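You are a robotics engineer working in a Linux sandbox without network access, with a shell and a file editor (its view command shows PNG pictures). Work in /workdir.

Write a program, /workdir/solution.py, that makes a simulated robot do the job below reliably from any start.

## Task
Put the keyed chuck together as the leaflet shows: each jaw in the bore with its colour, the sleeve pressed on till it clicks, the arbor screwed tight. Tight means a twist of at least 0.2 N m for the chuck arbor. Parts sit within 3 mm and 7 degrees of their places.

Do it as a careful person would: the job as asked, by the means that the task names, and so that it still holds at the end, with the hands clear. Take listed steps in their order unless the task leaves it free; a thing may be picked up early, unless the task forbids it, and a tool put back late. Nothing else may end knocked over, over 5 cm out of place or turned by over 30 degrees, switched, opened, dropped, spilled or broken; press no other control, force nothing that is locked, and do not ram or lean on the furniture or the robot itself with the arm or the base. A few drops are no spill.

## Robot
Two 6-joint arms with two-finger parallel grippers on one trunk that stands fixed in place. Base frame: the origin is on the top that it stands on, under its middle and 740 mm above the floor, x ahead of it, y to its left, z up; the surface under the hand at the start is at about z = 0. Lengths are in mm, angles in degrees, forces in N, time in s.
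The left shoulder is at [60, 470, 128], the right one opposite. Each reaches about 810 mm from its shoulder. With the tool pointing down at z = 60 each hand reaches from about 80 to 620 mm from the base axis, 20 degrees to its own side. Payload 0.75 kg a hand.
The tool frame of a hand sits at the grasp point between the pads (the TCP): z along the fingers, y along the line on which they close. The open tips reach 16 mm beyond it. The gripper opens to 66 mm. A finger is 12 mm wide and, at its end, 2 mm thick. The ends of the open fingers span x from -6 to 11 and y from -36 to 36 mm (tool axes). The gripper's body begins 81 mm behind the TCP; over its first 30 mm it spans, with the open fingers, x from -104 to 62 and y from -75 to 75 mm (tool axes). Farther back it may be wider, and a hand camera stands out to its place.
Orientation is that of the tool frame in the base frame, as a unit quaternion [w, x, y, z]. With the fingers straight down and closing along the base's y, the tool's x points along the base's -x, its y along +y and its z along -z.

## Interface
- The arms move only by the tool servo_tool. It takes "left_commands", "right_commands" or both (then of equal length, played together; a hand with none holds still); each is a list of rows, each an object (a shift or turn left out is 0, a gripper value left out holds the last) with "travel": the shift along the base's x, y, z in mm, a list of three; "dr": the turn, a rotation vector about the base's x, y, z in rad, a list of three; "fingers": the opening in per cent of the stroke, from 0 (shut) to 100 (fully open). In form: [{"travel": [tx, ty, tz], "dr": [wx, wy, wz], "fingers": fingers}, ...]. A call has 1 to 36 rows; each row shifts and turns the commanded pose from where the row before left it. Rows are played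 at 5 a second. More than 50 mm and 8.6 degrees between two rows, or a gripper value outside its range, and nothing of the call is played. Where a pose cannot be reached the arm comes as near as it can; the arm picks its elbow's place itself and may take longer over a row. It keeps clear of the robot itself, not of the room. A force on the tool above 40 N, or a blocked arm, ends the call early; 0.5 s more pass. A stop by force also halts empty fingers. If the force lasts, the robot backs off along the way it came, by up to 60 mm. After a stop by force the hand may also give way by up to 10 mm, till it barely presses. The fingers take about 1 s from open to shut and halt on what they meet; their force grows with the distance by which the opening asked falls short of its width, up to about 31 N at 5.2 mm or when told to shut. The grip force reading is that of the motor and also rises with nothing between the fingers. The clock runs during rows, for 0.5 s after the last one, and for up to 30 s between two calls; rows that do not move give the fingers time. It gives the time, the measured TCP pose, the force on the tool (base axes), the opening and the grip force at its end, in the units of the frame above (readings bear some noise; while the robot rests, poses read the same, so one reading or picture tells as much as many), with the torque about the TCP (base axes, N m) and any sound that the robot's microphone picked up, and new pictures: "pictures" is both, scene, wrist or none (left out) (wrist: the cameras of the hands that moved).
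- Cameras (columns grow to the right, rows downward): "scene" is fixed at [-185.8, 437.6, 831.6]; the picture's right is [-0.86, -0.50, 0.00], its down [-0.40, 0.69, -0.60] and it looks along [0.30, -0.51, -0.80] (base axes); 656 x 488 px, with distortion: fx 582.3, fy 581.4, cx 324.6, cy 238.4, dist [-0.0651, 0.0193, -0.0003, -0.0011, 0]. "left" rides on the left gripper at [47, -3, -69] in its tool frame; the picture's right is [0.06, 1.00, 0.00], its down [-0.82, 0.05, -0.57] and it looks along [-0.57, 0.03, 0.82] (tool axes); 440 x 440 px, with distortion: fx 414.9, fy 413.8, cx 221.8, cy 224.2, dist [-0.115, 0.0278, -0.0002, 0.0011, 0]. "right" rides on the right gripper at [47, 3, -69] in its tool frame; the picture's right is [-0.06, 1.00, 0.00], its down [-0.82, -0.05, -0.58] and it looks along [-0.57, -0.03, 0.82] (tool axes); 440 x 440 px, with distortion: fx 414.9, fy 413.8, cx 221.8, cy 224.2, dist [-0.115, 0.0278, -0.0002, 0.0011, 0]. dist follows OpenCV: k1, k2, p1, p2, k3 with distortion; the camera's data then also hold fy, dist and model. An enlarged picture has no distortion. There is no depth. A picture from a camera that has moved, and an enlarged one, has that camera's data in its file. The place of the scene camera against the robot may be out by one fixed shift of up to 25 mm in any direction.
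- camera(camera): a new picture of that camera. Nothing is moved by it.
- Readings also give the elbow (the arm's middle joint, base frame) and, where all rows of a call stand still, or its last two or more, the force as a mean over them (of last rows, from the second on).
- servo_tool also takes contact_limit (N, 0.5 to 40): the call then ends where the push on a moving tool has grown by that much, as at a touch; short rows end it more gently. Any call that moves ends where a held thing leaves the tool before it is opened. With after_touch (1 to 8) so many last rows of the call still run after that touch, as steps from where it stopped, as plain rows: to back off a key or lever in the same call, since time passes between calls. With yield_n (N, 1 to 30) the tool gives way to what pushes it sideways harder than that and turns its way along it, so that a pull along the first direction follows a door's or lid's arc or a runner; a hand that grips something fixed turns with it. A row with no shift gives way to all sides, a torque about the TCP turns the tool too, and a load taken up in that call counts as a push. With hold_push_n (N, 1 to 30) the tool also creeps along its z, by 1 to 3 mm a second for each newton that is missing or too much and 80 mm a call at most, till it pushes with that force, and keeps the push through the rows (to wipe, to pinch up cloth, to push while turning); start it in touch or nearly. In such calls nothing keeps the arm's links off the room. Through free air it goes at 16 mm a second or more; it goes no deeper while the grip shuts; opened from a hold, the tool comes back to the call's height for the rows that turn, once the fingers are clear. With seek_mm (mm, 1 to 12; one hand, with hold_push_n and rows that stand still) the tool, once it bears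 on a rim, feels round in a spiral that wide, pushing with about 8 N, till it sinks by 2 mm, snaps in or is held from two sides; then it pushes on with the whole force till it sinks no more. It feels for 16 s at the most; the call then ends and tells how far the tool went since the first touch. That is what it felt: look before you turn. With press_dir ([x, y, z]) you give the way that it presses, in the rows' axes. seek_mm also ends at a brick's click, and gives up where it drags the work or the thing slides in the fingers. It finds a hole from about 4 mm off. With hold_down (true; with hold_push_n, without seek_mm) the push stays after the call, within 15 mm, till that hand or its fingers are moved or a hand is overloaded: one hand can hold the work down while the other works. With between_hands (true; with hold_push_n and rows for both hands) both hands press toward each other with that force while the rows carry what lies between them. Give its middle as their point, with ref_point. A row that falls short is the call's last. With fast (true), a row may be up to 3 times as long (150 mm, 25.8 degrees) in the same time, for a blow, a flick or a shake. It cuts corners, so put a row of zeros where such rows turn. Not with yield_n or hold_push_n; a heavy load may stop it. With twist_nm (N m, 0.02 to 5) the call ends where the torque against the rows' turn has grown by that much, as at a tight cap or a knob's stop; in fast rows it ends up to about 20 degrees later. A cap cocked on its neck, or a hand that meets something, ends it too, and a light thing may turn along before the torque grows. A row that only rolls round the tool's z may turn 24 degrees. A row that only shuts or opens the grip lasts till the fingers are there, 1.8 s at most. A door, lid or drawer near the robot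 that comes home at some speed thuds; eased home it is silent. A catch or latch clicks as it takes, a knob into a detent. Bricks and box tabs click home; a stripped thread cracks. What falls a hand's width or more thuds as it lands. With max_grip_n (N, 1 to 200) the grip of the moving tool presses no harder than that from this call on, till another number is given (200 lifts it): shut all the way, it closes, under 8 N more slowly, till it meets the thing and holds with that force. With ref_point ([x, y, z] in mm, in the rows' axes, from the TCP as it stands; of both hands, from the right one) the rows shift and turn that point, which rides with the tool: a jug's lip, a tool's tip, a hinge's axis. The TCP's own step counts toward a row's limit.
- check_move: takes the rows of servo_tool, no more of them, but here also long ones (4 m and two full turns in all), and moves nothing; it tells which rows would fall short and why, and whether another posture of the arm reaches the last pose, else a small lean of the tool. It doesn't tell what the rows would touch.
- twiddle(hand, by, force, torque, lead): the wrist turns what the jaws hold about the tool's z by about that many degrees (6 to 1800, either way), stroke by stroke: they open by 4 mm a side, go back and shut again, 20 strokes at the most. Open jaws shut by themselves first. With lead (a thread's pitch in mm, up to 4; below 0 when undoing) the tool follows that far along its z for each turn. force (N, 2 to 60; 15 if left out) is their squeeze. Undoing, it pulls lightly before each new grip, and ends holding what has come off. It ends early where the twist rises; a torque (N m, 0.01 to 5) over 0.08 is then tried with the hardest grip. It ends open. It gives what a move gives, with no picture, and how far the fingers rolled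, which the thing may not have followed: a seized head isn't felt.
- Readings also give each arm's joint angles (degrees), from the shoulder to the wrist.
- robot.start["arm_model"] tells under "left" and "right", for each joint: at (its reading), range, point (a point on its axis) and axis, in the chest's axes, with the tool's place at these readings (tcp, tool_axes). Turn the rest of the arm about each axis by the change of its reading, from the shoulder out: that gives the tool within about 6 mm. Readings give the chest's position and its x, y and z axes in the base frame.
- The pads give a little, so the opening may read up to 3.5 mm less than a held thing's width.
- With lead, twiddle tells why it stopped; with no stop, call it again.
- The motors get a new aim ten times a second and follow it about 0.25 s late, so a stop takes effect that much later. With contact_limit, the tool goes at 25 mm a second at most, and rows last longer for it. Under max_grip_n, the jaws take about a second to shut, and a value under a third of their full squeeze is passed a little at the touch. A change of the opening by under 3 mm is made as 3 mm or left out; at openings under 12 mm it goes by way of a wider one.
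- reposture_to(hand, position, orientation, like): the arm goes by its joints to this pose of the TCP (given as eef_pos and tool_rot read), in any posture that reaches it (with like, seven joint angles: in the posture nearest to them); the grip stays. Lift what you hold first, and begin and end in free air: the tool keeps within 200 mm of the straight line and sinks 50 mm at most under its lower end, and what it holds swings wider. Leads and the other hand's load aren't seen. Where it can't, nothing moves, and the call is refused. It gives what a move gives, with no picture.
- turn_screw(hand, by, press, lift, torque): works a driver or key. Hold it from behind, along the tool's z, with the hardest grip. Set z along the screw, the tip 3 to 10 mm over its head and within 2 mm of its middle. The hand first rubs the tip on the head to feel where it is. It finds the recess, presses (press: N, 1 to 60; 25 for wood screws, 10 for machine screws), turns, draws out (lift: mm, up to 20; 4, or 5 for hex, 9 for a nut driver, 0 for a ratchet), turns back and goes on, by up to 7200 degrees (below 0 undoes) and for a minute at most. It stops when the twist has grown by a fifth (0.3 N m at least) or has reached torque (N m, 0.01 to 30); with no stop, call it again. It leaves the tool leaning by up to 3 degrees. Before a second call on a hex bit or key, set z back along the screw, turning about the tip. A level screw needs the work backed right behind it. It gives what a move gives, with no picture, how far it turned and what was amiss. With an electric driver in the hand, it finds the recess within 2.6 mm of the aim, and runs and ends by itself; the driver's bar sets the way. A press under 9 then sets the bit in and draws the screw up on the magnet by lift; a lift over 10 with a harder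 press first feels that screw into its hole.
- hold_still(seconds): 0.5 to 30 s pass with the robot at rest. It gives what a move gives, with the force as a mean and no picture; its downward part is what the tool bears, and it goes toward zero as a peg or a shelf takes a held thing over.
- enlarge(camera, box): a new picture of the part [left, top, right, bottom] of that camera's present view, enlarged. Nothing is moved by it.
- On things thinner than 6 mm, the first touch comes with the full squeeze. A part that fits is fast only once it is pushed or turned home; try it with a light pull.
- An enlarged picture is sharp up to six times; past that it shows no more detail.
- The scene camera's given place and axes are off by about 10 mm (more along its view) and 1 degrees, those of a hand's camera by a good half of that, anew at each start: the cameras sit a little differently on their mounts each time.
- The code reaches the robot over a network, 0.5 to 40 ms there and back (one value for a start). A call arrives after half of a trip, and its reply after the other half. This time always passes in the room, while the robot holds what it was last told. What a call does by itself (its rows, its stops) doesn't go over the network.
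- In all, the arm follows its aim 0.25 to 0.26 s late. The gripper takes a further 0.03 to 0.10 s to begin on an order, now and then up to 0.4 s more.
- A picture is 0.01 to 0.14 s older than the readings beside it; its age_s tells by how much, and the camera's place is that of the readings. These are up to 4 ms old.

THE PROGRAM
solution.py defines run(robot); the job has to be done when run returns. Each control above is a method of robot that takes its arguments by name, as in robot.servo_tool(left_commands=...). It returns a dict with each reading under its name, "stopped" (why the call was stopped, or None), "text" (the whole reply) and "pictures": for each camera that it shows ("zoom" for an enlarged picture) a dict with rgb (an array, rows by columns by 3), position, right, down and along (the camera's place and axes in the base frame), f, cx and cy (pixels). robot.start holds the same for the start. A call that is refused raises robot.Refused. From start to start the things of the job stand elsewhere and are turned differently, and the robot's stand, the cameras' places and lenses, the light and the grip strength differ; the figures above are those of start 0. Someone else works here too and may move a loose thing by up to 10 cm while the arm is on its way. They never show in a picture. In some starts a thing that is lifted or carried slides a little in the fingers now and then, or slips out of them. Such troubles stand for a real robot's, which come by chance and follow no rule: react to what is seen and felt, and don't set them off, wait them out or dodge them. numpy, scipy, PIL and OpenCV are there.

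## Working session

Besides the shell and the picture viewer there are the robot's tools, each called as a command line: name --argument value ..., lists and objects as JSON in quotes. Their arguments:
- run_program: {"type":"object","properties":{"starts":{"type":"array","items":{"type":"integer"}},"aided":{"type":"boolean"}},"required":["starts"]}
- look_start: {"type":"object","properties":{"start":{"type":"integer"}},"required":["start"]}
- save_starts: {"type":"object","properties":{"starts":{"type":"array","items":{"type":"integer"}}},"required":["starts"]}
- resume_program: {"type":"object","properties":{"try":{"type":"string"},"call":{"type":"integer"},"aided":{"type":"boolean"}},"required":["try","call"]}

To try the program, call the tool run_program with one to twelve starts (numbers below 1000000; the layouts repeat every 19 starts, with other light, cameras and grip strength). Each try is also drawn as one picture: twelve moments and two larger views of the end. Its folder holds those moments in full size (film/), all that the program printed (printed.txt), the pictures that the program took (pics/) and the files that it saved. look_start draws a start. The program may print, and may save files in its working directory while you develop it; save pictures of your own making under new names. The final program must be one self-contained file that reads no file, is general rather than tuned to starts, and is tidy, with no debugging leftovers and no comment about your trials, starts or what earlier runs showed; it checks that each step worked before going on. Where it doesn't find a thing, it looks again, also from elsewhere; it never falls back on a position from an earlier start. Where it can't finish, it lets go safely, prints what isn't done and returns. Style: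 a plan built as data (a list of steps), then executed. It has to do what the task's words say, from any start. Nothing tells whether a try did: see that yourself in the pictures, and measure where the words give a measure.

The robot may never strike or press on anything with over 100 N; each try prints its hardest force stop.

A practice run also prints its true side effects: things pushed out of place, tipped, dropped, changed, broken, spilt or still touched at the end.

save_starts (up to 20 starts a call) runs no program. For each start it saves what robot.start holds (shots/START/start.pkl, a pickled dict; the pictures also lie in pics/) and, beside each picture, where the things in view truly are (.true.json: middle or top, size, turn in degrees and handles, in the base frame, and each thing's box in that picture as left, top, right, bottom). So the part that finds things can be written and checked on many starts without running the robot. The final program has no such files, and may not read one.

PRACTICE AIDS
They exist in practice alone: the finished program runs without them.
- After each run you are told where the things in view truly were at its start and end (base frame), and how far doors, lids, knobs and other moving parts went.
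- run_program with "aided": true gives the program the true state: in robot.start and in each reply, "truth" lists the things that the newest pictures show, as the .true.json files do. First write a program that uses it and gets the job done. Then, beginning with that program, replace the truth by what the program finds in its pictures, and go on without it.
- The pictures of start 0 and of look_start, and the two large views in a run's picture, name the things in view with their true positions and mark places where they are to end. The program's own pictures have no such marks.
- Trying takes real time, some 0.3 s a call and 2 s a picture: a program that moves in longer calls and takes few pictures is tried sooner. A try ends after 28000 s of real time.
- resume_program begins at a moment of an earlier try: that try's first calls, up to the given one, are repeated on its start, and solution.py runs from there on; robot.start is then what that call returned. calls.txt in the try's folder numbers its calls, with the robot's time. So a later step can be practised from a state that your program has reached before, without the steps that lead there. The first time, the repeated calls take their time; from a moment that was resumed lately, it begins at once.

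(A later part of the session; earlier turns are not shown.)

```bash
cd /workdir && sed -n 1,290p src/g_world.py
```

```text
# ---------------------------------------------------------------- the parts, their grasps and their ways into the chuck

Grasp = collections.namedtuple('Grasp', 'pose site width opening cost final')


def grasps_at(sites, width, depths, final=True, extra=0, best=8, aside=2.5, step=7.5, play=13):
    """Grasps about sites whose y is the line of closing, at all pitches, with the site at several spots on the pads.

    At a pitch of 35, the camera looks down the site's z. Only a `final` grasp will do for fitting the part.
    """
    return [Grasp(site @ turn(Y, pitch) @ DOWN @ shift(-x, 0, -depth), site[:3, 3], width, min(width + play, STROKE),
                  extra + final * min(abs(pitch - best) / 30, 2) ** 2 + abs(x) / 4 + (depth - depths[0]) / 2, final)
            for site in sites for pitch in np.arange(180, -180, -step) for depth in depths
            for x in sorted({0, -aside, aside})]


def jaw_grasps():
    """By the cap for fitting; else anywhere across the jaw, or by its two ends."""
    grasps = grasps_at([shift(0, 0, 48)], 9, (10, 13.5)) + grasps_at([shift(0, 0, 46)], 9, (14.5,), extra=5, aside=3.5)
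    slants = [angle(grasp.pose[:3, :3] @ (-.51, 0, .86), -Z) for grasp in grasps]
    grasps = [grasp._replace(cost=grasp.cost + 3 * ramp(slant, 22, 4) + 2 * (slant > 48))
              for grasp, slant in zip(grasps, slants)]
    askew = [shift(0, 0, z) @ turn(X, skew) for z in (14, 30, 46) for skew in (-20, 0, 20)]
    ends = [shift(0, 0, 27) @ turn(X, flip) for flip in (-90, 90)]
    return (grasps + grasps_at(askew, 10, (14,), False, 4, aside=3.5, step=15)
            + grasps_at(ends, 54, (13.5,), False, 7, aside=3, step=360))


def overhang(grip):
    """How far the fingers stand out beyond the end faces of a nut half, for a grip given in the half's frame."""
    pads = np.vstack([finger_corners(48, depth, side)[::2] for depth in (0, 5, 10) for side in (1, -1)])
    return -apply(grip, pads)[:, 0].min()


def half_grasps():
    """Across the diameter for fitting; else by the flat faces or by the wall."""
    def wall(roll):
        return [turn(Z, at) @ shift(22.7, 0, 6.5) @ turn(Y, 7 + roll) @ turn(Z, flip) for at in range(-75, 76, 15)
                for flip in (-90, 90)]

    across = [shift(3, 0, 6) @ turn(Z, flip) for flip in (0, 180)]
    askew = [shift(1.2, 0, 6) @ turn(Z, flip + skew) for flip in (0, 180) for skew in (-6, 6)]
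    faces = [turn(Z, at) @ shift(22.7, 0, 5) @ turn(X, flip) for at in (-76, 76) for flip in (-90, 90)]
    final = grasps_at(across, 49, (12, 13.5), aside=2) + grasps_at(askew, 49, (12.5,), extra=3)
    return ([grasp._replace(cost=grasp.cost + 3 * ramp(overhang(grasp.pose), 3.5, 9)) for grasp in final]
            + grasps_at(faces, 10, (12, 14), False, 3)
            + grasps_at(wall(0), 3.8, (13,), False, 1.5, step=10)
            + grasps_at(wall(-15) + wall(15), 4.2, (13,), False, 5, step=12)
            + grasps_at(wall(-20) + wall(0) + wall(20), 4.2, (13.5,), False, 8, aside=0, step=12, play=8))


def arbor_grasps():
    """Across the head for fitting; else by the shank or by the faces of the head."""
    faces = [shift(9.5, 0, 22) @ turn(Y, 90) @ turn(Z, flip) for flip in (-90, 90)]
    shank = grasps_at([shift(0, 0, 42), shift(0, 0, 48)], 12, (11, 13.5), False, 2, aside=0, step=12)
    shank = [grasp for grasp in shank if ARBOR.distance(apply(grasp.pose, hand_points(20)[0])).min() > 3]
    return (grasps_at([shift(0, 0, 22)], 26, (8, 11, 13.5), best=35) + shank
            + grasps_at(faces, 16, (13.5,), False, 3, step=180))


def ring_grasps():
    """Across the diameter for fitting; else by the wall."""
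    wall = [shift(11.3, 0, 2.5) @ turn(Z, flip) for flip in (-90, 90)]
    return (grasps_at([shift(0, 0, 2.5)], 32, (13.5, 15), best=15)
            + grasps_at(wall, 9.5, (14.5, 16), False, 3, aside=0, play=6))


class Part:
    """A loose part. `seats` are its places in the body's frame; `way` gives its offsets from a seat, far to near.

    It is aimed to within `play`, pushed in with `push`, and may stop `short` of the way's end.
    """

    def __init__(self, name, kind, shape, grasps, seats, way, play, push, short=2, force=200, side='left'):
        self.name, self.kind, self.shape, self.grasps, self.seats, self.way = name, kind, shape, grasps, seats, way
        self.play, self.push, self.short, self.force, self.side = play, push, short, force, side
        self.pose, self.seat, self.on_body, self.fast = None, None, None, False
        self.leads, self.last_y = [], 245 * SIDES[side]
        self.spins = np.array([turn(Z, spin) for spin in (range(0, 360, 10) if shape.round else [0])])

    def middle(self):
        return apply(self.pose, self.shape.middle)

    def astray(self):
        """How far the part is from its seat, in mm and degrees."""
        off = inv(self.seat) @ self.on_body
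        degrees = angle(off[:3, 2], Z) if self.shape.round else gap(off, np.eye(4))[1]
        return norm(apply(off, self.shape.middle) - self.shape.middle), degrees


def nut_seats(yaw):
    return [shift(0, 0, COLLAR) @ turn(Z, yaw + side) for side in (0, 180)]


def make_parts():
    parts = []
    for colour, azimuth in BORES.items():
        seat = turn(Z, azimuth) @ shift(BORE_RADIUS, 0, COLLAR) @ turn(Y, BORE_LEAN) @ shift(0, 0, -33)
        parts.append(Part(colour + ' jaw', 'jaw', jaw_shape(colour), jaw_grasps(), [seat],
                          [shift(6, 0, 49), shift(.6, 0, 37), shift(0, 0, 16)], 1, 5, short=4))
    for name in ('first nut half', 'second nut half'):
        parts.append(Part(name, 'half', HALF, half_grasps(), nut_seats(0),
                          [shift(17, 0, 25), shift(14, 0, 2.5), shift(.6, 0, 1.5)], .9, 5, force=12))
    sleeve_grasps = grasps_at([shift(0, 0, 26)], 55, (9,), best=22)
    parts.append(Part('sleeve', 'sleeve', SLEEVE, sleeve_grasps, [shift(0, 0, FLANGE + .5)],
                      [shift(0, 0, 49), shift(0, 0, 18.5), shift(0, 0, 5)], .7, 12, short=3, side='right'))
    parts.append(Part('back ring', 'ring', RING, ring_grasps(), [shift(0, 0, SHOULDER)],
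                      [shift(0, 0, 16), shift(0, 0, 6.5), shift(0, 0, 1.5)], .5, 8, side='right'))
    parts.append(Part('arbor', 'arbor', ARBOR, arbor_grasps(), [shift(0, 0, SPIGOT - 13.7)],
                      [shift(0, 0, 28), shift(0, 0, 16.5), shift(0, 0, 7.5)], .5, 6, side='right'))
    return parts


# How far from its seat a part may be when it has just been put on, in mm and degrees; later steps bring it home.
LEEWAY = {'jaw': (2.5, 7), 'half': (9, 20), 'sleeve': (11, 6), 'ring': (1.8, 5), 'arbor': (10, 7)}

# How a part that has been let go may lie off its seat.
STRAYS = {
    'jaw': [shift(0, 0, z) for z in range(0, 31, 3)],
    'half': [shift(x, y, 0) @ turn(Z, yaw) for x, y, yaw in lattice((-1, 2, 5, 8), (-3, 0, 3), (-12, 0, 12))],
    'sleeve': [shift(0, 0, z) for z in range(0, 21, 4)],
    'ring': [shift(0, 0, z) for z in (0, 2.5, 5)],
    'arbor': [shift(0, 0, z) for z in range(0, 16, 3)],
}


def column(profile):
    top = max(z for _, z in profile)
    return Shape([], [], [Lathe([(0, 0), *profile, (0, top)])], (0, 0, top / 2), np.hypot(profile[0][0], top / 2))


ZONE = 113
COMPASS = np.array([apply(turn(Z, azimuth), X) for azimuth in range(0, 360, 15)])


def base_zones(radius):
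    return [(column([(radius, 0), (radius, 82), (60, 100)]), shift(60, 470 * side, 0)) for side in SIDES.values()]


class World:
    """What is known to stand on the table, and the zones round the arms' bases that the hands are kept out of."""

    def __init__(self):
        self.parts, self.body = make_parts(), None
        post = column([(44, 0), (52, 14), (52, 42), (48, 52), (36, 54), (36, 120), (12, 330)])
        base = column([(104, 0), (104, 18), (66, 18), (66, 170)])
        self.fixed = {'post': (post, np.eye(4)), 'left base': (base, shift(60, 470, 0)),
                      'right base': (base, shift(60, -470, 0))}
        self.zones = base_zones(ZONE)

    def part(self, name):
        return next(part for part in self.parts if part.name == name)

    def halves(self):
        return [part for part in self.parts if part.kind == 'half']

    def move_body(self, pose):
        self.body = pose
        for part in self.parts:
            if part.on_body is not None:
                part.pose = pose @ part.on_body

    def fitted(self, body):
        return [(part.shape, body @ part.on_body) for part in self.parts if part.on_body is not None]

    def things(self, *skip):
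        body = [(BODY, self.body)] if self.body is not None and BODY not in skip else []
        fixed = [thing for thing in self.fixed.values() if thing[0] not in skip]
        return [*fixed, *body, *((p.shape, p.pose) for p in self.parts if p.pose is not None and p not in skip)]

    def holders(self, part):
        """The poses in which a part stands in the holes, or on the peg, of the boards."""
        spots = {'jaw': [('left board', (x, 45, 9)) for x in (-55, 0, 55)], 'ring': [('right board', (48, -40, 17))],
                 'arbor': [('right board', (10, 45, 11))]}
        return [self.fixed[board][1] @ shift(spot) for board, spot in spots.get(part.kind, ())]

    def free_spot(self, part, y):
        """A flat place about this y, on the table or on a board, with as much room round it as can be had."""
        spots = lattice(np.arange(130, 291, 10), np.arange(max(y - 180, -380), min(y + 180, 380) + 1, 10), (0, 9))
        ground = rings((1, 3), (14, 3), (26, 3), (36, 3), pitch=9)
        air = rings((20, 26), (40, 26), (60, 26), (100, 190), pitch=14)
        flat = np.abs(self.clearance(spots[:, None] + ground, part) - 3).max(1) < 1
        room = self.clearance(spots[:, None] + air, part).min(1)
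        return spots[(100 * flat + np.minimum(room, 17) - norm(spots - (205, y, 0), axis=1) / 15).argmax()]

    def clearance(self, points, *skip, far=25, zones=()):
        """Each point's distance from the table and from the things on it, up to `far`."""
        flat = points.reshape(-1, 3)
        clear = np.minimum(flat[:, 2], far)
        for shape, pose in (*self.things(*skip), *zones):
            offset = flat - apply(pose, shape.middle)
            near = np.flatnonzero(np.einsum('ij,ij->i', offset, offset) < (shape.reach + far) ** 2)
            if len(near):
                clear[near] = np.minimum(clear[near], shape.distance(apply(inv(pose), flat[near])))
        return clear.reshape(points.shape[:-1])

    def room(self, poses, points, *skip, zones=()):
        """The least clearance of the points when carried to each of a stack of poses."""
        carried = (points @ np.swapaxes(some[:, :3, :3], 1, 2) + some[:, None, :3, 3]
                   for some in np.array_split(poses, 1 + len(poses) // 400) if len(some))
        least = [self.clearance(stack, *skip, zones=zones).min(1) for stack in carried]
        return np.concatenate([np.zeros(0), *least])

    def hand_room(self, poses, width, *skip):
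        """Clearance of a hand at each pose; its bulk is kept farther off than its fingers."""
        fingers, bulk = (self.room(poses, points, *skip, zones=self.zones) for points in hand_points(round(width)))
        return np.minimum(fingers, bulk - 3)

    def load_room(self, hand, poses, width):
        """Clearance of a hand, together with what it holds, at each pose."""
        room = self.hand_room(poses, width)
        return room if hand.held is None else np.minimum(room, self.room(poses @ hand.hold, hand.held.shape.points))

    def grounded(self, part, pose):
        """The pose, laid flat if it nearly is, and raised or lowered onto what bears the part."""
        for held in self.holders(part):
            if gap(pose, held)[0] < 4 and angle(pose[:3, 2], Z) < 8:
                return frame(align(pose[:3, 2], Z)[:3, :3] @ pose[:3, :3], (*pose[:2, 3], held[2, 3]))
        up = Z * np.sign(pose[2, 2])
        if angle(pose[:3, 2], up) < 6:
            middle = apply(pose, part.shape.middle)
            pose = shift(middle) @ align(pose[:3, 2], up) @ shift(-middle) @ pose
        rises = np.arange(-5, 5.1, .25)
        free = self.room(np.array([shift(0, 0, rise) @ pose for rise in rises]), part.shape.points, part) > -.2
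        return shift(0, 0, rises[free.argmax()]) @ pose if free.any() and not free[0] else pose

    def merit(self, part, match):
        """The quality of a match, less if little shows of it, or if it floats, sinks in or would topple as it lies."""
        points = apply(match.pose, part.shape.points)
        clear = self.clearance(points, part)
        if part.kind in ('jaw', 'arbor') and match.pose[2, 2] > .7:
            clear = np.where(part.shape.points[:, 2] < 24, np.maximum(clear, 0), clear)
        feet = points[clear < clear.min() + 2.5] - apply(match.pose, part.shape.middle)
        lever = (feet @ COMPASS.T).min(0).max()
        shown = ramp(match.count, 20, 110) * (ramp(match.paint, .3, .6) if part.kind == 'jaw' else 1)
        return quality(match) * shown * (1 - .5 * ramp(abs(clear.min()), 2.5, 8)) * (1 - .3 * ramp(lever, 2, 8))

    def identify(self, part, views):
        """The likeliest match in close views for a part that lies about where it is thought to, or None."""
        middle, covers, merit = part.middle(), self.things(part), functools.partial(self.merit, part)
        chart = Chart(views, (middle[0] - 55, middle[0] + 55, middle[1] - 55, middle[1] + 55), 1)
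        near = norm(chart.grid - middle[:2], axis=2) < 22
        floors = FLOORS[:2 + (norm((middle - self.body[:3, 3])[:2]) < 90)]
        matches = find_part(chart, part.shape, [[part.pose]], covers, merit, 1, 1, near)
        for spread in (LOOSE, LYING):
            if part.kind == 'half' and spread is LOOSE or max(map(merit, matches), default=0) < .6:
                ways = ways_to_lie(part.shape, rests(part.kind, floors), 12)
                matches += find_part(chart, part.shape, ways, covers, merit, 2, 10, near, spread)
        if not matches:
            return None
        best = max(matches, key=merit)
        if part.kind in ('half', 'sleeve'):
            flipped = best.pose @ turn(X, 180, part.shape.middle)
            best = max(best, fit(views, part.shape, flipped, LOOSE, covers, (4, 3, 2, 2)), key=merit)
        guesses = [(best.pose @ turn(Z, yaw), LOOSE) for yaw in range(-24, 25, 8) if part.kind == 'half']
        guesses += [(shift(3 * way) @ best.pose, LYING) for way in COMPASS[::4] if merit(best) < .6]
        rivals = [fit(views, part.shape, guess, spread, covers, (4, 3, 2, 2)) for guess, spread in guesses]
        return max([best, *rivals], key=merit)


# ---------------------------------------------------------------- planning

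NEVER = 1e6
SIDE_Y = 260


def pose_costs(world, hand, poses, widths, *skip, need=.8):
    """What it costs to have the hand at each pose with its fingers at each of the widths.

    `need` is the least room that will do, in mm for the hand and in degrees for the joints.
    """
    q = hand.joints(poses)
    margin = hand.margin(q)
    cost = np.where((margin > max(need, -1.4)) & (poses[:, 2, 2] < -.3),
                    6 * ramp(margin, 5, -5) + hand.misgivings(q), NEVER)
    for width in widths:
        live = np.flatnonzero(cost < NEVER)
        room = world.hand_room(poses[live], width, *skip)
        cost[live] += np.where(room > need, 16 * ramp(room, 4, -4) ** 2 + ramp(room, 12, 0), NEVER)
    return cost / len(widths)


def upright_frame(part, pose):
    """The same pose of a round part, spun so that its own y lies level."""
    if not part.shape.round or abs(pose[2, 2]) > .9999:
        return pose
    return pose @ turn(Z, heading(pose[2, :2]))
```

```bash
cd /workdir && sed -n 290,549p src/g_world.py
```

```text
def reach_costs(world, hand, part, pose, grasps, need=.4):
    """For each grasp, the cost of taking or leaving the part lying in this pose, and the best pose of the grip."""
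    spun = upright_frame(part, pose) @ part.spins
    grips = (spun[None] @ np.array([grasp.pose for grasp in grasps])[:, None]).reshape(-1, 4, 4)
    spans = np.repeat([(grasp.opening, grasp.width) for grasp in grasps], len(spun), 0)
    cost = np.full(len(grips), NEVER)
    for span in set(map(tuple, spans[:1] if part.kind == 'jaw' and pose[2, 2] > .9 else spans)):
        live = np.flatnonzero((spans == span).all(1) & (np.abs(grips[:, 2, 1]) < .75) & (grips[:, 2, 2] < -.5))
        cost[live] = pose_costs(world, hand, grips[live], span, part, need=need)
        live = live[cost[live] < NEVER / 9]
        cost[live] += pose_costs(world, hand, grips[live] @ shift(0, 0, -30), span[:1], part, need=need) / 2
    live = np.flatnonzero(cost < NEVER / 9)
    sight = np.linspace(apply(pose, part.shape.middle), (grips[live] @ shift(0, 0, -30) @ hand.eye)[:, :3, 3], 12)[2:8]
    cost[live] += 8 * (world.clearance(sight, part).min(0) < 0)
    cost[live] += 12 * ramp(world.room(grips[live], hand_points(0)[1], part), 8, 1)
    cost = (cost + 3 * (1 + grips[:, 2, 2]) + 4 * grips[:, 2, 1] ** 2).reshape(len(grasps), -1)
    return cost.min(1), grips.reshape(len(grasps), -1, 4, 4)[np.arange(len(grasps)), cost.argmin(1)]


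def safe_opening(world, part, grasp, grip):
    """The opening with which to come round a part: narrower where the fingers' backs would pass close by something."""
    room = functools.partial(world.hand_room, np.array([grip, grip @ shift(0, 0, -8)]))
    enough = min(room(grasp.width, part).min(), 1) - .3
    openings = np.linspace(grasp.opening, min(grasp.width + 7, grasp.opening), 4)
    return next((opening for opening in openings if room(opening + 5, part).min() > enough), openings[-1])


def free_seats(world, part):
    taken = [other.seat for other in world.parts if other.seat is not None and other is not part
             and other.kind == part.kind]
    return [seat for seat in part.seats if not any(np.allclose(other, seat) for other in taken)]


def seat_costs(world, hand, part, grasps, need=.3):
    """For each grasp, the cost of bringing the part into the chuck, with the best seat and spin."""
    options = [(seat, spin) for seat in free_seats(world, part) for spin in part.spins]
    holds = np.array([grasp.pose for grasp in grasps])[:, None]
    cost = np.repeat([0 if grasp.final else NEVER for grasp in grasps], len(options)).astype(float)
    width = next((grasp.width for grasp in grasps if grasp.final), 0)
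    twin = world.halves() if part.kind == 'half' else []
    for offset, back, extra in ((part.way[-1], 0, 4), (part.way[-1], 25, 4), (part.way[0], 0, 0)):
        places = np.array([world.body @ seat @ offset @ spin for seat, spin in options])
        poses, live = (places[None] @ holds).reshape(-1, 4, 4), np.flatnonzero(cost < NEVER / 9)
        backed = poses[live] @ shift(0, 0, -back)
        cost[live] += pose_costs(world, hand, backed, (width + extra,), part, *twin, need=need) / 2
    cost += 3 * (1 + poses[:, 2, 2]) + np.abs(hand.joints(poses)[:, 5]) / 150
    cost = cost.reshape(len(grasps), -1)
    return cost.min(1), [options[k] for k in cost.argmin(1)]


def choose_nut_seats(world, hands):
    """Turns the split of the nut from its place as little as it takes for the hands to bring both halves."""
    half, options = copy.copy(world.halves()[0]), []
    grasps = [grasp for grasp in half.grasps if grasp.final and grasp.pose[2, 2] < -.75]
    own = [grasp.cost for grasp in grasps]
    for yaw in (0, 15, -15, 30, -30, 45, -45, 60, -60):
        if options and min(options)[0] < abs(yaw) / 6 + 3:
            break
        cost = abs(yaw) / 6
        for seat in nut_seats(yaw):
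            half.seats = [seat]
            cost += min((seat_costs(world, hand, half, grasps)[0] + own).min() + 12 * (name != half.side)
                        for name, hand in hands.items())
        options.append((cost, yaw))
    for half in world.halves():
        half.seats = nut_seats(min(options)[1])


def resting_places(world, hand, part, y, slant=0, like=()):
    """Poses in which a part can be laid down about this y, the same side up as in the poses `like`.

    With a `slant` (up to 1) they are tipped toward the way the part is held, and it is left to fall flat by itself.
    """
    ups = {'jaw': [X], 'half': [Z, -X], 'sleeve': [Z, X], 'ring': [Z], 'arbor': [X]}[part.kind]
    ups = [unit((1 - slant) * up - slant * hand.hold[2, :3]) if slant else up
           for up in ups if all(angle(up, pose[2, :3]) < 30 for pose in like)]
    spot, taken = world.free_spot(part, y), [other.pose for other in world.parts if other.pose is not None]
    holes = [hole for hole in world.holders(part) if part.kind == 'jaw'
             and all(gap(hole, other)[0] > 15 for other in taken)]
    poses = sum(ways_to_lie(part.shape, [(up, 0) for up in ups], 30), [])
    return holes + [shift(spot - apply(pose, part.shape.middle) * (1, 1, 0)) @ pose for pose in poses]


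def laying_grip(world, hand, wished):
    """The pose of the grip that lays its part down as wished, or else right side up, or else as flat as it can."""
    choices = [(rest[1, 3], slant, [rest]) for rest in wished for slant in (0, .2)]
    choices += [(SIDE_Y * hand.side, slant, [np.eye(4)]) for slant in (0, .2)]
    choices += [(SIDE_Y * hand.side, slant) for slant in (0, .25, .5, .75, 1)]
    for places in itertools.chain([wished], (resting_places(world, hand, hand.held, *choice) for choice in choices)):
        options = [reach_costs(world, hand, hand.held, rest, [hand.grasp._replace(pose=inv(hand.hold))], -1.4)
                   for rest in places]
        cost, grip = min(((cost[0], grips[0]) for cost, grips in options), key=lambda option: option[0],
                         default=(NEVER, None))
        if cost < NEVER / 9:
            return grip
    raise Trouble('the %s cannot be laid down as it is held' % hand.held.name)


Move = collections.namedtuple('Move', 'cost hand grasp grip rests')


def easiest_move(world, hands, part):
    """The easiest way to take a part, to be laid down again wherever it can go; None if there is no way."""
    for need in (0, -2.5):
        reach = {hand: reach_costs(world, hand, part, part.pose, part.grasps, need) for hand in hands}
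        moves = [Move(cost + grasp.cost, hand, grasp, grip, [])
                 for hand in hands for grasp, cost, grip in zip(part.grasps, *reach[hand])]
        move = min(moves, key=lambda move: move.cost)
        if move.cost < NEVER / 9:
            return move
    return None


def best_move(world, hands, part, need=.4):
    """How to take a part next: for the chuck at once or, where that is awkward, to be laid down at `rests` first.

    What no hand can do well alone is handed over by way of a place between the arms.
    """
    detour, grasps, moves, able = 7, part.grasps, [], []
    own = np.array([grasp.cost for grasp in grasps])
    fitting = functools.cache(lambda hand: own + seat_costs(world, hand, part, grasps)[0])
    for hand in hands:
        now, grips = reach_costs(world, hand, part, part.pose, grasps, need)
        if now.min() < NEVER / 9:
            now += 3 * (hand.side * part.middle()[1] < 0)
            k = (now + fitting(hand)).argmin()
            moves.append(Move(now[k] + fitting(hand)[k], hand, grasps[k], grips[k], None))
            able.append((hand, now + own, grips))
    for shared, (hand, now, grips) in itertools.product((False, True), able):
        if min(move.cost for move in moves) < (35 if shared else min(now) + min(fitting(hand)) + detour):
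            continue
        takers = [hand] + [other for other in hands if shared and other is not hand]
        places = resting_places(world, hand, part, 0 if shared else SIDE_Y * hand.side)
        reach = np.hstack([[reach_costs(world, taker, part, place, grasps)[0] for place in places] for taker in takers])
        value = (reach + np.concatenate([fitting(taker) for taker in takers])).min(1)
        for _ in range(2):
            onward = (reach + value[:, None]).min(0)
            value = np.minimum(value, (reach + np.tile(own, len(takers)) + onward).min(1) + detour)
        total = now + reach[:, :len(grasps)] + value[:, None] + detour
        j, k = np.unravel_index(total.argmin(), total.shape)
        moves.append(Move(total[j, k], hand, grasps[k], grips[k], [places[j]]))
    moves = [move for move in moves if move.cost < NEVER / 9]
    if moves:
        return min(moves, key=lambda move: move.cost)
    return best_move(world, hands, part, -1.2) if need > 0 else easiest_move(world, hands, part)


def allowed_move(plan, world, hands, part):
    """The move that `plan` finds, with the zones round the bases widened or narrowed till the robot agrees to it."""
    world = copy.copy(world)
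    for radius in (ZONE, ZONE + 5, ZONE + 10, ZONE + 15, ZONE + 22, ZONE - 7, ZONE - 15):
        world.zones = base_zones(radius)
        move = plan(world, hands.values(), part)
        if move and move.hand.may_go(move.grip, min(move.grasp.opening + 3, STROKE)):
            return move
    raise Trouble('no hand can take the %s' % part.name)


def best_orbit(world, hands, centre, depth, widths, skip, sweeps, bias=np.zeros_like):
    """The hand, and its grips from first to last in the frame of `centre`, for turning something about that frame's z.

    `sweeps` lists turns in degrees with what each costs; `bias` gives the cost of beginning at each azimuth.
    """
    azimuths, leans, options = np.arange(0, 360, 5), np.arange(-50, 51, 5), []

    def grip(azimuth, lean):
        return turn(Z, azimuth) @ turn(Y, lean) @ DOWN @ shift(0, 0, -depth)

    poses = centre @ np.array([grip(azimuth, lean) for lean, azimuth in lattice(leans, azimuths)])
    for name, hand in hands.items():
        cost = pose_costs(world, hand, poses, widths, *skip, need=.2) + 5 * (1 + poses[:, 2, 2])
        cost += pose_costs(world, hand, poses @ shift(0, 0, -25), widths[:1], *skip, need=.2) / 2
        cost, parked = cost.reshape(len(leans), -1), hand.side * hand.pose[1, 3] > 370
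        cost[np.abs(leans) > 40] += 5
        for sweep, extra in sweeps:
            steps = np.int32(np.sign(sweep)) * np.arange(2 + int(abs(sweep) / 5 - .1))
            total = np.max([np.roll(cost, -step, 1) for step in steps], 0) + bias(azimuths) + extra + parked
            i, k = np.unravel_index(total.argmin(), total.shape)
            options.append((total[i, k], name, leans[i], azimuths[k], sweep))
    cost, name, lean, azimuth, sweep = min(options)
    if cost >= NEVER / 9:
        raise Trouble('no hand can turn round the chuck')
    return hands[name], np.array([grip(azimuth + gone, lean)
                                  for gone in np.linspace(0, sweep, 2 + int(abs(sweep) / 7.5))])


def overhead(x, y, z, lean=35):
    """A pose of the grip; with this lean, the camera looks straight down."""
    return shift(x, y, z) @ turn(Y, lean) @ DOWN


def parking(hand):
    return overhead(210, 410 * hand.side, 260, 10)


def route(world, hand, goal, width=None):
    """Joint waypoints to a pose, backed off and lifted at both ends as far as it takes to pass clear of everything."""
    width = max(hand.width, width or 0)

    def room(corners):
        """The clearance along a path, and the degrees gone."""
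        path = np.vstack([np.linspace(a, b, 2 + int(np.abs(a - b).max() / 2)) for a, b in zip(corners, corners[1:])])
        poses = np.array([hand.pose_at(q) for q in path])
        allowed = hand.margin(path) > min(-1.5, hand.margin(hand.q) - .2)
        gone = np.r_[0, np.cumsum(np.abs(np.diff(path, axis=0)).max(1))]
        return np.where(allowed, world.load_room(hand, poses, width), -NEVER), gone

    def free(corners, berth=12):
        clear, gone = room(corners)
        first, last = (end - 1 - .3 * abs(end) for end in clear[[0, -1]])
        needed = np.minimum(berth, np.minimum(first + gone / 2, last + (gone[-1] - gone) / 2))
        return clear[-1] > -NEVER and (clear >= needed).all()

    def near(pose):
        return np.clip(hand.joints(pose), JOINT_LOW, JOINT_HIGH)

    def backed_off(pose):
        for distance, way in itertools.product((0, 20, 40, 65), (-pose[:3, 2], Z, pose[:3, 0], -pose[:3, 0])):
            corners = [hand.joints(pose), near(shift(distance * way) @ pose)]
            if room(corners)[0][-1] > 20 and free(corners):
                return hand.pose_at(corners[1])
        return pose

    if hand.margin(hand.joints(goal)) < -1.5:
        raise Trouble('a pose is out of reach')
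    inner, outer = overhead(180, 180 * hand.side, 270, 20), overhead(200, 360 * hand.side, 260, 15)
    vias = [], [inner], [outer], [outer, inner], [inner, outer]
    for berth, back, via in itertools.product((12, 6), (False, True), vias):
        ends = [backed_off(pose) if back else pose for pose in (hand.pose, goal)]
        for lift in (0, 15, 30, 50, 75, 105, 140):
            floor = min(pose[2, 3] for pose in ends) + lift
            lifted = [shift(0, 0, max(floor - pose[2, 3], lift / 3)) @ pose for pose in ends if lift]
            corners = [*map(near, ends[:back] + lifted[:1] + via + lifted[1:] + ends[1:1 + back]), hand.joints(goal)]
            if free([hand.q, *corners], berth):
                return corners
    hand.balks.append(hand.joints(goal))
    raise Trouble('no free way for the %s arm' % hand.name)


def viewpoint(world, hand, target, distance, tilt, unlike=(), skip=()):
    """A free pose of the grip that shows the target from about this tilt and not as `unlike` do; or None."""
    turns = np.array([turn(Z, azimuth) @ turn(Y, lean) @ turn(Z, roll - azimuth - 90) for lean in (0, 12, 24, 36, 48)
                      for azimuth in range(0, 360 if lean else 1, 30) for roll in range(0, 360, 30)])
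    cameras = shift(target) @ turns @ DOWN @ shift(0, 0, -distance)
    poses = cameras @ inv(hand.eye)
    q = hand.joints(poses)
    cost = (np.abs(np.degrees(np.arccos(np.clip(-cameras[:, 2, 2], -1, 1))) - tilt) / 8 + np.abs(q - hand.q).max(1) / 45
            + 2 * (1 + poses[:, 2, 2]) + NEVER * (hand.margin(q) < 2) + 2 * ramp(q[:, 2], 70, 40) + hand.misgivings(q))
    for view in unlike:
        cost += 8 * ramp(norm(cameras[:, :3, 2] - unit(target - view.pose[:3, 3]), axis=1), .6, 0)
    around = target + lattice(*[(-8, 8)] * 2, [4])
    best, options = np.argsort(cost)[:min(np.sum(cost < NEVER), 300)], []
    for k, clear in zip(best, world.hand_room(poses[best], STROKE)):
        if clear > 14 and len(options) < 50:
            hidden = sum(shape.hides(apply(inv(pose), around), apply(inv(pose), cameras[k, :3, 3])).sum()
                         for shape, pose in world.things(*skip))
            options.append((cost[k] + hidden + 2 * ramp(clear, 22, 14), k))
    return poses[min(options)[1]] if options else None
```

```bash
cd /workdir && cat src/f_hand.py && grep -n "def fit_hold" -A75 src/c_vision.py src/e_find.py | cut -c1-170 | head -130
```

```text
# ---------------------------------------------------------------- one arm with its gripper and camera

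STROKE = 66
REAR_ROOM = {'left': 190, 'right': 114}
DOWN = frame(np.diag([-1., 1, -1]))


class Trouble(Exception):
    """Something did not go as planned; the step is taken up again from what is seen."""


def read_pose(reply, name):
    w, x, y, z = reply[name + '_tool_rot']
    return frame(Rotation.from_quat([x, y, z, w]).as_matrix(), reply[name + '_eef_pos'])


def camera_pose(picture):
    axes = np.array([picture['right'], picture['down'], picture['along']]).T
    return frame(Rotation.from_matrix(axes).as_matrix(), picture['position'])


def row_between(a, b, count=1):
    """The row that, played so many times, takes the tool from one pose to the other."""
    return {'travel': ((b - a)[:3, 3] / count).tolist(), 'dr': (rotvec(b @ inv(a)) / count).tolist()}


class Hand:
    """Works in true poses of the grip, whose frame is tied to the fingertips as the camera sees them.

    A moving joint trails its command by the friction band; `slack` is how far it trails now.
    """
    SPRINGS, BAND = np.radians([260, 260, 300, 55, 55, 30]), np.array([.15, .64, .3, .2, .22, .15])
    SAG = np.array([0, .1, .09, .3, .1, 0])

    def __init__(self, robot, name, sounds):
        self.robot, self.name, self.side, self.sounds = robot, name, SIDES[name], sounds
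        picture = robot.start['pictures'][name]
        mount = inv(read_pose(robot.start, name)) @ camera_pose(picture)
        self.model, self.eye, self.gains = ArmModel(self.side, mount), mount, white_balance(picture)
        self.slack, self.held, self.hold, self.balks = np.zeros(6), None, None, []
        self.read(robot.start)

    def read(self, reply):
        self.q = joints_for(self.side, read_pose(reply, self.name))
        self.width, self.reply = reply[self.name + '_width'], reply
        self.gripping = reply[self.name + '_grip_force'] > 2.5
        self.propped = reply[self.name + '_contact_force'][2] > 11

    def listen(self, reply):
        """Notes the sounds of the sleeve, which snaps on and pops off."""
        self.sounds.extend(re.findall(r'\b(?:snap|pop)\b', reply['text'].lower()))

    @property
    def pose(self):
        return self.pose_at(self.q)

    def pose_at(self, q):
        return self.model.camera(q) @ inv(self.eye)

    def joints(self, pose):
        return self.model.readings(pose @ self.eye, exact=pose.ndim == 2)

    def margin(self, q):
        """How many degrees keep the joints from their limits, and the upper arm from the wall behind it."""
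        rear = -UPPER_ARM[2] * np.sin(np.radians(q[..., :2])).prod(-1)
        return np.minimum(joint_margin(q), (REAR_ROOM[self.name] - rear) / 4)

    def reachable(self, pose):
        """The pose, leant about the fingertips as little as it takes to keep the joints within their ranges."""
        tips = apply(pose, 12 * Z)
        poses = np.array([turn(axis, lean, tips) @ pose for lean in range(9)
                          for axis in (Y, self.side * -X, -Y, self.side * X)])
        return poses[(self.margin(self.joints(poses)) > -.6).argmax()]

    def misgivings(self, q):
        """A cost for joint angles near those at which something went wrong."""
        return sum(3 * ramp(np.abs(q - balk).max(-1), 22, 6) for balk in self.balks)

    def slopes(self, point):
        """Turn (rad) and shift of a point of the grip, per degree of each joint."""
        _, frames, axes = chain(self.side, self.q)
        return twists(shift(apply(self.pose, point)), axes, frames[:, :3, 3])

    def order(self, q):
        """The tool pose to be commanded for the arm to sag to these joint angles."""
        return chain(self.side, q - self.SAG * weight_torques(self.side, q))[0]

    def may_go(self, pose, width):
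        """Whether the robot lets the hand come to a pose from behind, or would keep it off the arm's base."""
        if norm((pose[:3, 3] - shoulder(self.side))[:2]) > 200:
            return True
        if abs(self.width - width) > 3:
            self.spread(width)
        behind = self.joints(pose @ shift(0, 0, -40))
        poses = [self.order(q) for q in (*np.linspace(self.q, behind, 4), self.joints(pose))]
        rows = [row_between(a, b) for a, b in zip(poses, poses[1:])]
        return 'fall short' not in self.robot.check_move(**{self.name + '_commands': rows})['text']

    def send(self, commands, fingers=None, **options):
        """Plays joint commands as rows; tells whether all of them were played."""
        rows, last = [], self.order(self.q + self.slack)
        for command in commands:
            pose = self.order(command)
            distance, degrees = gap(pose, last)
            count = 1 + int(max(distance / 49, degrees / 8.4))
            rows += count * [row_between(last, pose, count)]
            last = pose
        if fingers is not None:
            rows[:1] = [{**(rows[0] if rows else {}), 'fingers': float(np.clip(100 * fingers / STROKE, 0, 100))}]
        aim = commands[-1] if len(commands) else self.q + self.slack
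        for first in range(0, len(rows), 36):
            batch = {self.name + '_commands': rows[first:first + 36]}
            self.read(self.robot.servo_tool(**batch, pictures='none', **options))
            self.listen(self.reply)
            if self.reply['stopped'] or 'out of reach' in self.reply['text']:
                self.slack = np.zeros(6)
                return False
        self.slack = aim - self.q
        return True

    def play(self, path, pace=35, touching=False, push=None, **options):
        """Follows joint waypoints at `pace` mm a row, allowing for friction. Unless `touching`, the way is to be free.

        `push` is a (force, point of the grip) that builds up on the way.
        """
        steps, start = [self.q], self.q
        if self.margin(np.array(path)).min() < min(-1.6, self.margin(self.q) - .5):
            raise Trouble('a pose is out of reach')
        for goal in path:
            distance, degrees = gap(chain(self.side, steps[-1])[0], chain(self.side, goal)[0])
            count = 1 + int(max(distance, degrees * 5, np.abs(goal - steps[-1]).max() * 5) / pace)
            steps += list(np.linspace(steps[-1], goal, count + 1)[1:])
        if pace > 10 and len(steps) > 2:
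            steps[-1:] = [goal + share * (steps[-2] - goal) for share in (.4, .12, 0)]
        lead, turned, commands = np.zeros(6), self.q, []
        load = np.zeros(6) if push is None else np.degrees(self.slopes(push[1])[3:].T @ push[0]) / 1000 / self.SPRINGS
        for i, q in enumerate(steps[1:], 1):
            moving = np.abs(q - turned) > .04
            lead, turned = np.where(moving, np.sign(q - turned) * self.BAND, lead), np.where(moving, q, turned)
            commands.append(q + lead + load * i / (len(steps) - 1))
        whole = self.send(commands + commands[-1:] * 2 + [goal + load], **options)
        if not touching:
            if not whole:
                self.balks.append(goal)
                raise Trouble('the %s arm was stopped: %s' % (self.name, self.reply['stopped'] or 'out of reach'))
            if not self.propped:
                self.slack = np.clip(self.slack, -self.BAND, self.BAND) / 2 * (np.abs(self.q - start).max() < 3)
        return whole

    def straight(self, *poses, step=8):
        """Joint waypoints along straight lines from here through the poses."""
        path, last = [], self.pose
        for pose in poses:
            count = 1 + int(max(gap(pose, last)) / step)
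            path += [self.joints(blend(last, pose, k / count)) for k in range(1, count + 1)]
            last = pose
        return path

    def miss(self, pose, point):
        return apply(pose, point) - apply(self.pose, point)

    def settle(self, pose, point=(0, 0, 10), within=.6, tries=9, weights=(1, 1, .5)):
        """Nudges the joints till a point of the grip is where the pose puts it; returns how far off it stays.

        A joint that moves at all slips by a little more or less than asked, so as few are moved as will do.
        A hand that comes no nearer is held up by something, and stops pushing.
        """
        scale, offs, strain = np.r_[np.degrees([.45] * 3), weights], [0, 0], np.zeros(6)
        for left in range(tries, -1, -1):
            error = scale * np.r_[rotvec(pose @ inv(self.pose)), self.miss(pose, point)]
            offs.append(norm(error[3:]))
            if self.propped or min(offs[-3:]) > max(2.5, .6 * offs[-3]) or norm(self.slopes(point)[3:] @ strain) > 3.5:
                self.slack += strain
                self.relax()
                break
            if not left or offs[-1] < within * (1 if left > 3 else 1.5) and norm(error[:3]) < .75:
                break
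            options, slopes = [], scale[:, None] * self.slopes(point)
            for moved in itertools.islice(itertools.product((0, 1), repeat=6), 1, None):
                some = slopes * moved
                step = np.linalg.solve(some.T @ some + .03 * np.eye(6), some.T @ error)
                options.append((np.sum((error - some @ step) ** 2) + np.sum((.16 * some) ** 2), step.tolist()))
            goal = self.q + min(options)[1]
            self.play([goal], pace=9)
            strain += goal - self.q - self.slack
        return offs[-1]

    def relax(self):
        """Takes off whatever push is left."""
        self.send([self.q])

    def take(self, part, grasp, hold):
        self.held, self.grasp, self.hold, self.first_hold, self.clarity = part, grasp, hold, hold, 0

    def lost_hold(self):
        return not self.gripping or self.width < max(self.grasp.width - 5, .8)

    def spread(self, width):
        self.send([], fingers=width, max_grip_n=200)

    def squeeze(self, force):
        self.send([], fingers=0, max_grip_n=force)

    def look(self):
        return self.view_in(self.robot.camera(camera=self.name), self.name)

    def enlarge(self, view, point, radius):
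        """An enlarged view of what lies round a point in the present one."""
        half = min(view.focal[0] * radius / norm(point - view.pose[:3, 3]), 150)
        middle = np.clip(view.project(point), half, view.size - 1 - half)
        box = np.int32([*(middle - half), *(middle + half)]).tolist()
        return self.view_in(self.robot.enlarge(camera=self.name, box=box), 'zoom')

    def view_in(self, reply, name):
        self.listen(reply)
        picture = reply['pictures'][name]
        view = View(picture, None, self.gains)
        view.hand, view.picture, view.width = self, picture, self.width
        view.q = joints_for(self.side, camera_pose(picture) @ inv(self.model.mount))
        return self.place_view(view)

    def place_view(self, view):
        """Sets a view's pose and covers by what is now known of the arm."""
        view.grip = self.pose_at(view.q)
        view.pose, view.covers = view.grip @ self.eye, [(fingers_shape(view.width), view.grip)]
        return view
src/e_find.py:52:def fit_hold(view, shape, hold, guess=None, spread=((1.5, 4, 1.5), (1.5, 1, 1))):
src/e_find.py-53-    match = fit([view], shape, view.grip @ hold, spread, reaches=(6, 4, 3, 2), axes=view.grip[:3, :3], slop=(.01, .05),
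src/e_find.py-54-                guess=None if guess is None else view.grip @ guess)
src/e_find.py-55-    return inv(view.grip) @ match.pose
src/e_find.py-56-
src/e_find.py-57-
src/e_find.py-58-def find_hold(view, shape, hold, site):
src/e_find.py-59-    """The likeliest pose of a held part that may have slid, or pivoted about its site, between the flat pads."""
src/e_find.py-60-    slides, guesses = lattice(np.arange(-14, 14.1, .7), [0], np.arange(-4, 4.)), []
src/e_find.py-61-    for pitch, depth in lattice(range(-36, 37, 4), (-4, 4, 12, 20)):
src/e_find.py-62-        trial = shift(0, 0, depth) @ turn(Y, pitch, apply(hold, site)) @ hold
src/e_find.py-63-        edges = view.outline(shape, view.grip @ trial)
src/e_find.py-64-        if len(edges):
src/e_find.py-65-            _, normal, weights = distinct(view, edges, view.grip @ trial)
src/e_find.py-66-            uv = view.project(apply(view.grip, apply(trial, edges[:, :3]) + slides[:, None]))
src/e_find.py-67-            u, v = np.int32(np.clip(uv + .5, 0, view.size - 1)).T
src/e_find.py-68-            score = weights @ (view.facing[direction_bins(normal)[:, None], v, u] - .12)
src/e_find.py-69-            guesses.append((score.max(), shift(slides[score.argmax()]) @ trial))
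src/e_find.py-70-    guesses.sort(key=lambda guess: -guess[0])
src/e_find.py-71-    holds = [fit_hold(view, shape, guess, spread=((.3, 6, .3), (3, .5, 3))) for _, guess in guesses[:12]]
src/e_find.py-72-    return fit_hold(view, shape, max([hold, *holds], key=functools.partial(evidence, view, shape)))
src/e_find.py-73-
src/e_find.py-74-
src/e_find.py-75-def split_turn(views, ring, covers):
src/e_find.py-76-    """By how many degrees the slit between the closed nut halves is turned from the ring's y; 0 if it hardly shows."""
src/e_find.py-77-    faces = ((24.5, 0, 1), (24.5, 0, 8), 24), ((23.5, 0, 10), (22.2, 0, 10), 6), ((21.7, 0, 9), (19.7, 0, 1), 24)
src/e_find.py-78-    profile, twists, marks = np.vstack([np.linspace(*face) for face in faces]), np.arange(-22, 22.1, .25), 0
src/e_find.py-79-    covers = [*covers, *((HALF, ring @ turn(Z, yaw)) for yaw in (0, 90, 180, 270))]
src/e_find.py-80-    for view, side in itertools.product(views, (90, -90)):
src/e_find.py-81-        points = np.array([apply(ring @ turn(Z, side + twist), profile) for twist in twists])
src/e_find.py-82-        uv, shown = view.project(points), view.shows(points.reshape(-1, 3), covers).reshape(points.shape[:2])
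src/e_find.py-83-        across, along = unit(np.gradient(uv, axis=0)), np.gradient(uv, axis=1)
src/e_find.py-84-        length = np.minimum(np.abs(across[..., 0] * along[..., 1] - across[..., 1] * along[..., 0]), 1.3)
src/e_find.py-85-        tone = ndimage.uniform_filter1d(sample(view.tone, uv), 3, axis=1)
src/e_find.py-86-        bend = ramp(norm(ndimage.gaussian_filter1d(tone, 2, axis=0, order=2), axis=2), .003, .02)
src/e_find.py-87-        marks += (bend * length * ndimage.minimum_filter(shown, (13, 3))).sum(1)
src/e_find.py-88-    marks = ndimage.gaussian_filter1d(marks, 8)
src/e_find.py-89-    best = twists[marks.argmax()]
src/e_find.py-90-    return best if abs(best) < 18 and marks.max() > 1.4 * marks[np.abs(twists - best) > 10].max() else 0
src/e_find.py-91-
src/e_find.py-92-
src/e_find.py-93-def find_flat(views, shape, box, covers, yaws=range(0, 360, 3)):
src/e_find.py-94-    """A large thing that stands flat on the table."""
src/e_find.py-95-    groups = [[turn(Z, yaw) for yaw in yaws[k::4]] for k in range(4)]
src/e_find.py-96-    poses = sum(Chart(views, box, 2 + shape.reach / 200).peaks(shape, groups, 3, 3), [])
src/e_find.py-97-    return max((fit(views, shape, pose, ((1, 1, 3), 5), covers, slop=(.7, 3)) for pose in poses), key=quality)
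src/e_find.py-98-
src/e_find.py-99-
src/e_find.py-100-def resting(shape, up, floor=0):
src/e_find.py-101-    """The pose in which the shape's own direction `up` points up and its lowest point is on the floor."""
src/e_find.py-102-    pose = align(unit(np.array(up, float)), Z)
src/e_find.py-103-    return shift(0, 0, floor - apply(pose, shape.points)[:, 2].min()) @ pose
src/e_find.py-104-
src/e_find.py-105-
src/e_find.py-106-def leaning(tilt, azimuth=0):
src/e_find.py-107-    return apply(turn(Z, azimuth) @ turn(Y, tilt), Z)
src/e_find.py-108-
src/e_find.py-109-
src/e_find.py-110-def ways_to_lie(shape, ways, step):
src/e_find.py-111-    """All poses to be searched: each (up, floor) at each turn about the vertical."""
src/e_find.py-112-    return [[turn(Z, yaw) @ pose for yaw in range(0, 1 if shape.round and abs(pose[2, 2]) > .999 else 360, step)]
src/e_find.py-113-            for pose in (resting(shape, up, floor) for up, floor in ways)]
src/e_find.py-114-
src/e_find.py-115-
src/e_find.py-116-LOOSE, LYING = (12, 5), ((1, 1, 12), (5, 5, 1))
src/e_find.py-117-
src/e_find.py-118-
src/e_find.py-119-def find_part(chart, shape, groups, covers, merit, places, each, allowed=True, spread=LOOSE):
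src/e_find.py-120-    """Matches for a part at different places, the best first."""
src/e_find.py-121-    matches = []
src/e_find.py-122-    for guesses in chart.peaks(shape, groups, places, each, allowed):
src/e_find.py-123-        middle = apply(guesses[0], shape.middle)
src/e_find.py-124-        around = middle + lattice(*[(-14, 14)] * 2, [0])
src/e_find.py-125-        views = sorted(chart.views,
src/e_find.py-126-                       key=lambda view: norm(view.pose[:3, 3] - middle) - 50 * view.shows(around, []).sum())[:4]
src/e_find.py-127-        rough = sorted((fit(views, shape, pose, spread, covers, (5, 3)) for pose in guesses), key=merit, reverse=True)
```

```bash
cd /workdir && cat runs/080*1038*/printed.txt 2>/dev/null | head -40; ls runs | tail -30; ls runs/081_start1038 | head -80; cat full.py; cat tmp/exp_hold.py
```

```text
yellow jaw: the yellow jaw cannot be fitted as it is held
yellow jaw: no hand can take the yellow jaw
yellow jaw: no hand can take the yellow jaw
yellow jaw: no hand can take the yellow jaw
yellow jaw: the fingers did not close properly on the yellow jaw
yellow jaw: no hand can take the yellow jaw
yellow jaw: no hand can take the yellow jaw
yellow jaw: no hand can take the yellow jaw
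yellow jaw: no hand can take the yellow jaw
yellow jaw: the fingers did not close properly on the yellow jaw
yellow jaw: no hand can take the yellow jaw
yellow jaw: the fingers did not close properly on the yellow jaw
not done: yellow jaw, blue jaw, first nut half, second nut half, closing of the nut, sleeve, click of the sleeve, back ring, arbor, tightening of the arbor
073_start147
073_start148
073_start149
074_start150
074_start151
074_start152
074_start161
074_start163
074_start164
074_start165
074_start166
075_start166
076_start153
076_start154
076_start155
076_start156
076_start157
076_start158
076_start159
076_start160
080_start1006
080_start1038
080_start1049
080_start1059
080_start155
080_start162
080_start167
080_start168
081_start1038
081_start155
calls.txt
ck_0.pkl
ck_107.pkl
ck_49.pkl
ck_75.pkl
film
film.png
fits.pkl
hold037.pkl
hold038.pkl
hold039.pkl
hold040.pkl
hold041.pkl
hold047.pkl
hold048.pkl
hold049.pkl
hold050.pkl
hold051.pkl
hold052.pkl
hold053.pkl
out.txt
pics
printed.txt
sends.pkl
solution.py
v001.pkl
v002.pkl
v003.pkl
v004.pkl
v005.pkl
v006.pkl
v007.pkl
v008.pkl
v009.pkl
v010.pkl
v011.pkl
v012.pkl
v013.pkl
v014.pkl
v015.pkl
v016.pkl
v017.pkl
v018.pkl
v019.pkl
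v020.pkl
v021.pkl
v022.pkl
v023.pkl
v024.pkl
v025.pkl
v026.pkl
v027.pkl
v028.pkl
v029.pkl
v030.pkl
v031.pkl
v032.pkl
v033.pkl
v034.pkl
v035.pkl
v036.pkl
v037.pkl
v038.pkl
v039.pkl
v040.pkl
v041.pkl
v042.pkl
v043.pkl
v044.pkl
v045.pkl
v046.pkl
v047.pkl
v048.pkl
v049.pkl
v050.pkl
v051.pkl
v052.pkl
v053.pkl
v054.pkl
v055.pkl
import sys; sys.path.insert(0,'/workdir')
from devrun import *
@guard
def run(robot): lib.run(robot)
import sys; sys.path.insert(0,'/workdir')
from devrun import *
import copy
@guard
def run(robot):
    del lib.PLAN[4:]
    lib.TRIES=2
    f=lib.Job.see_hold
    def g(job,hand,view):
        pickle.dump(dict(n=view.n,shape=hand.held.name,first=hand.first_hold,hold=hand.hold,clarity=hand.clarity,site=hand.grasp.site,grip=view.grip,pose=view.pose,body=job.world.body,fitted=[(p.name,p.on_body) for p in job.world.parts if p.on_body is not None]),open(f'hold{view.n:03d}.pkl','wb'))
        f(job,hand,view);log('   clarity',float(hand.clarity),pp(hand.hold))
    lib.Job.see_hold=g
    lib.run(robot)
```

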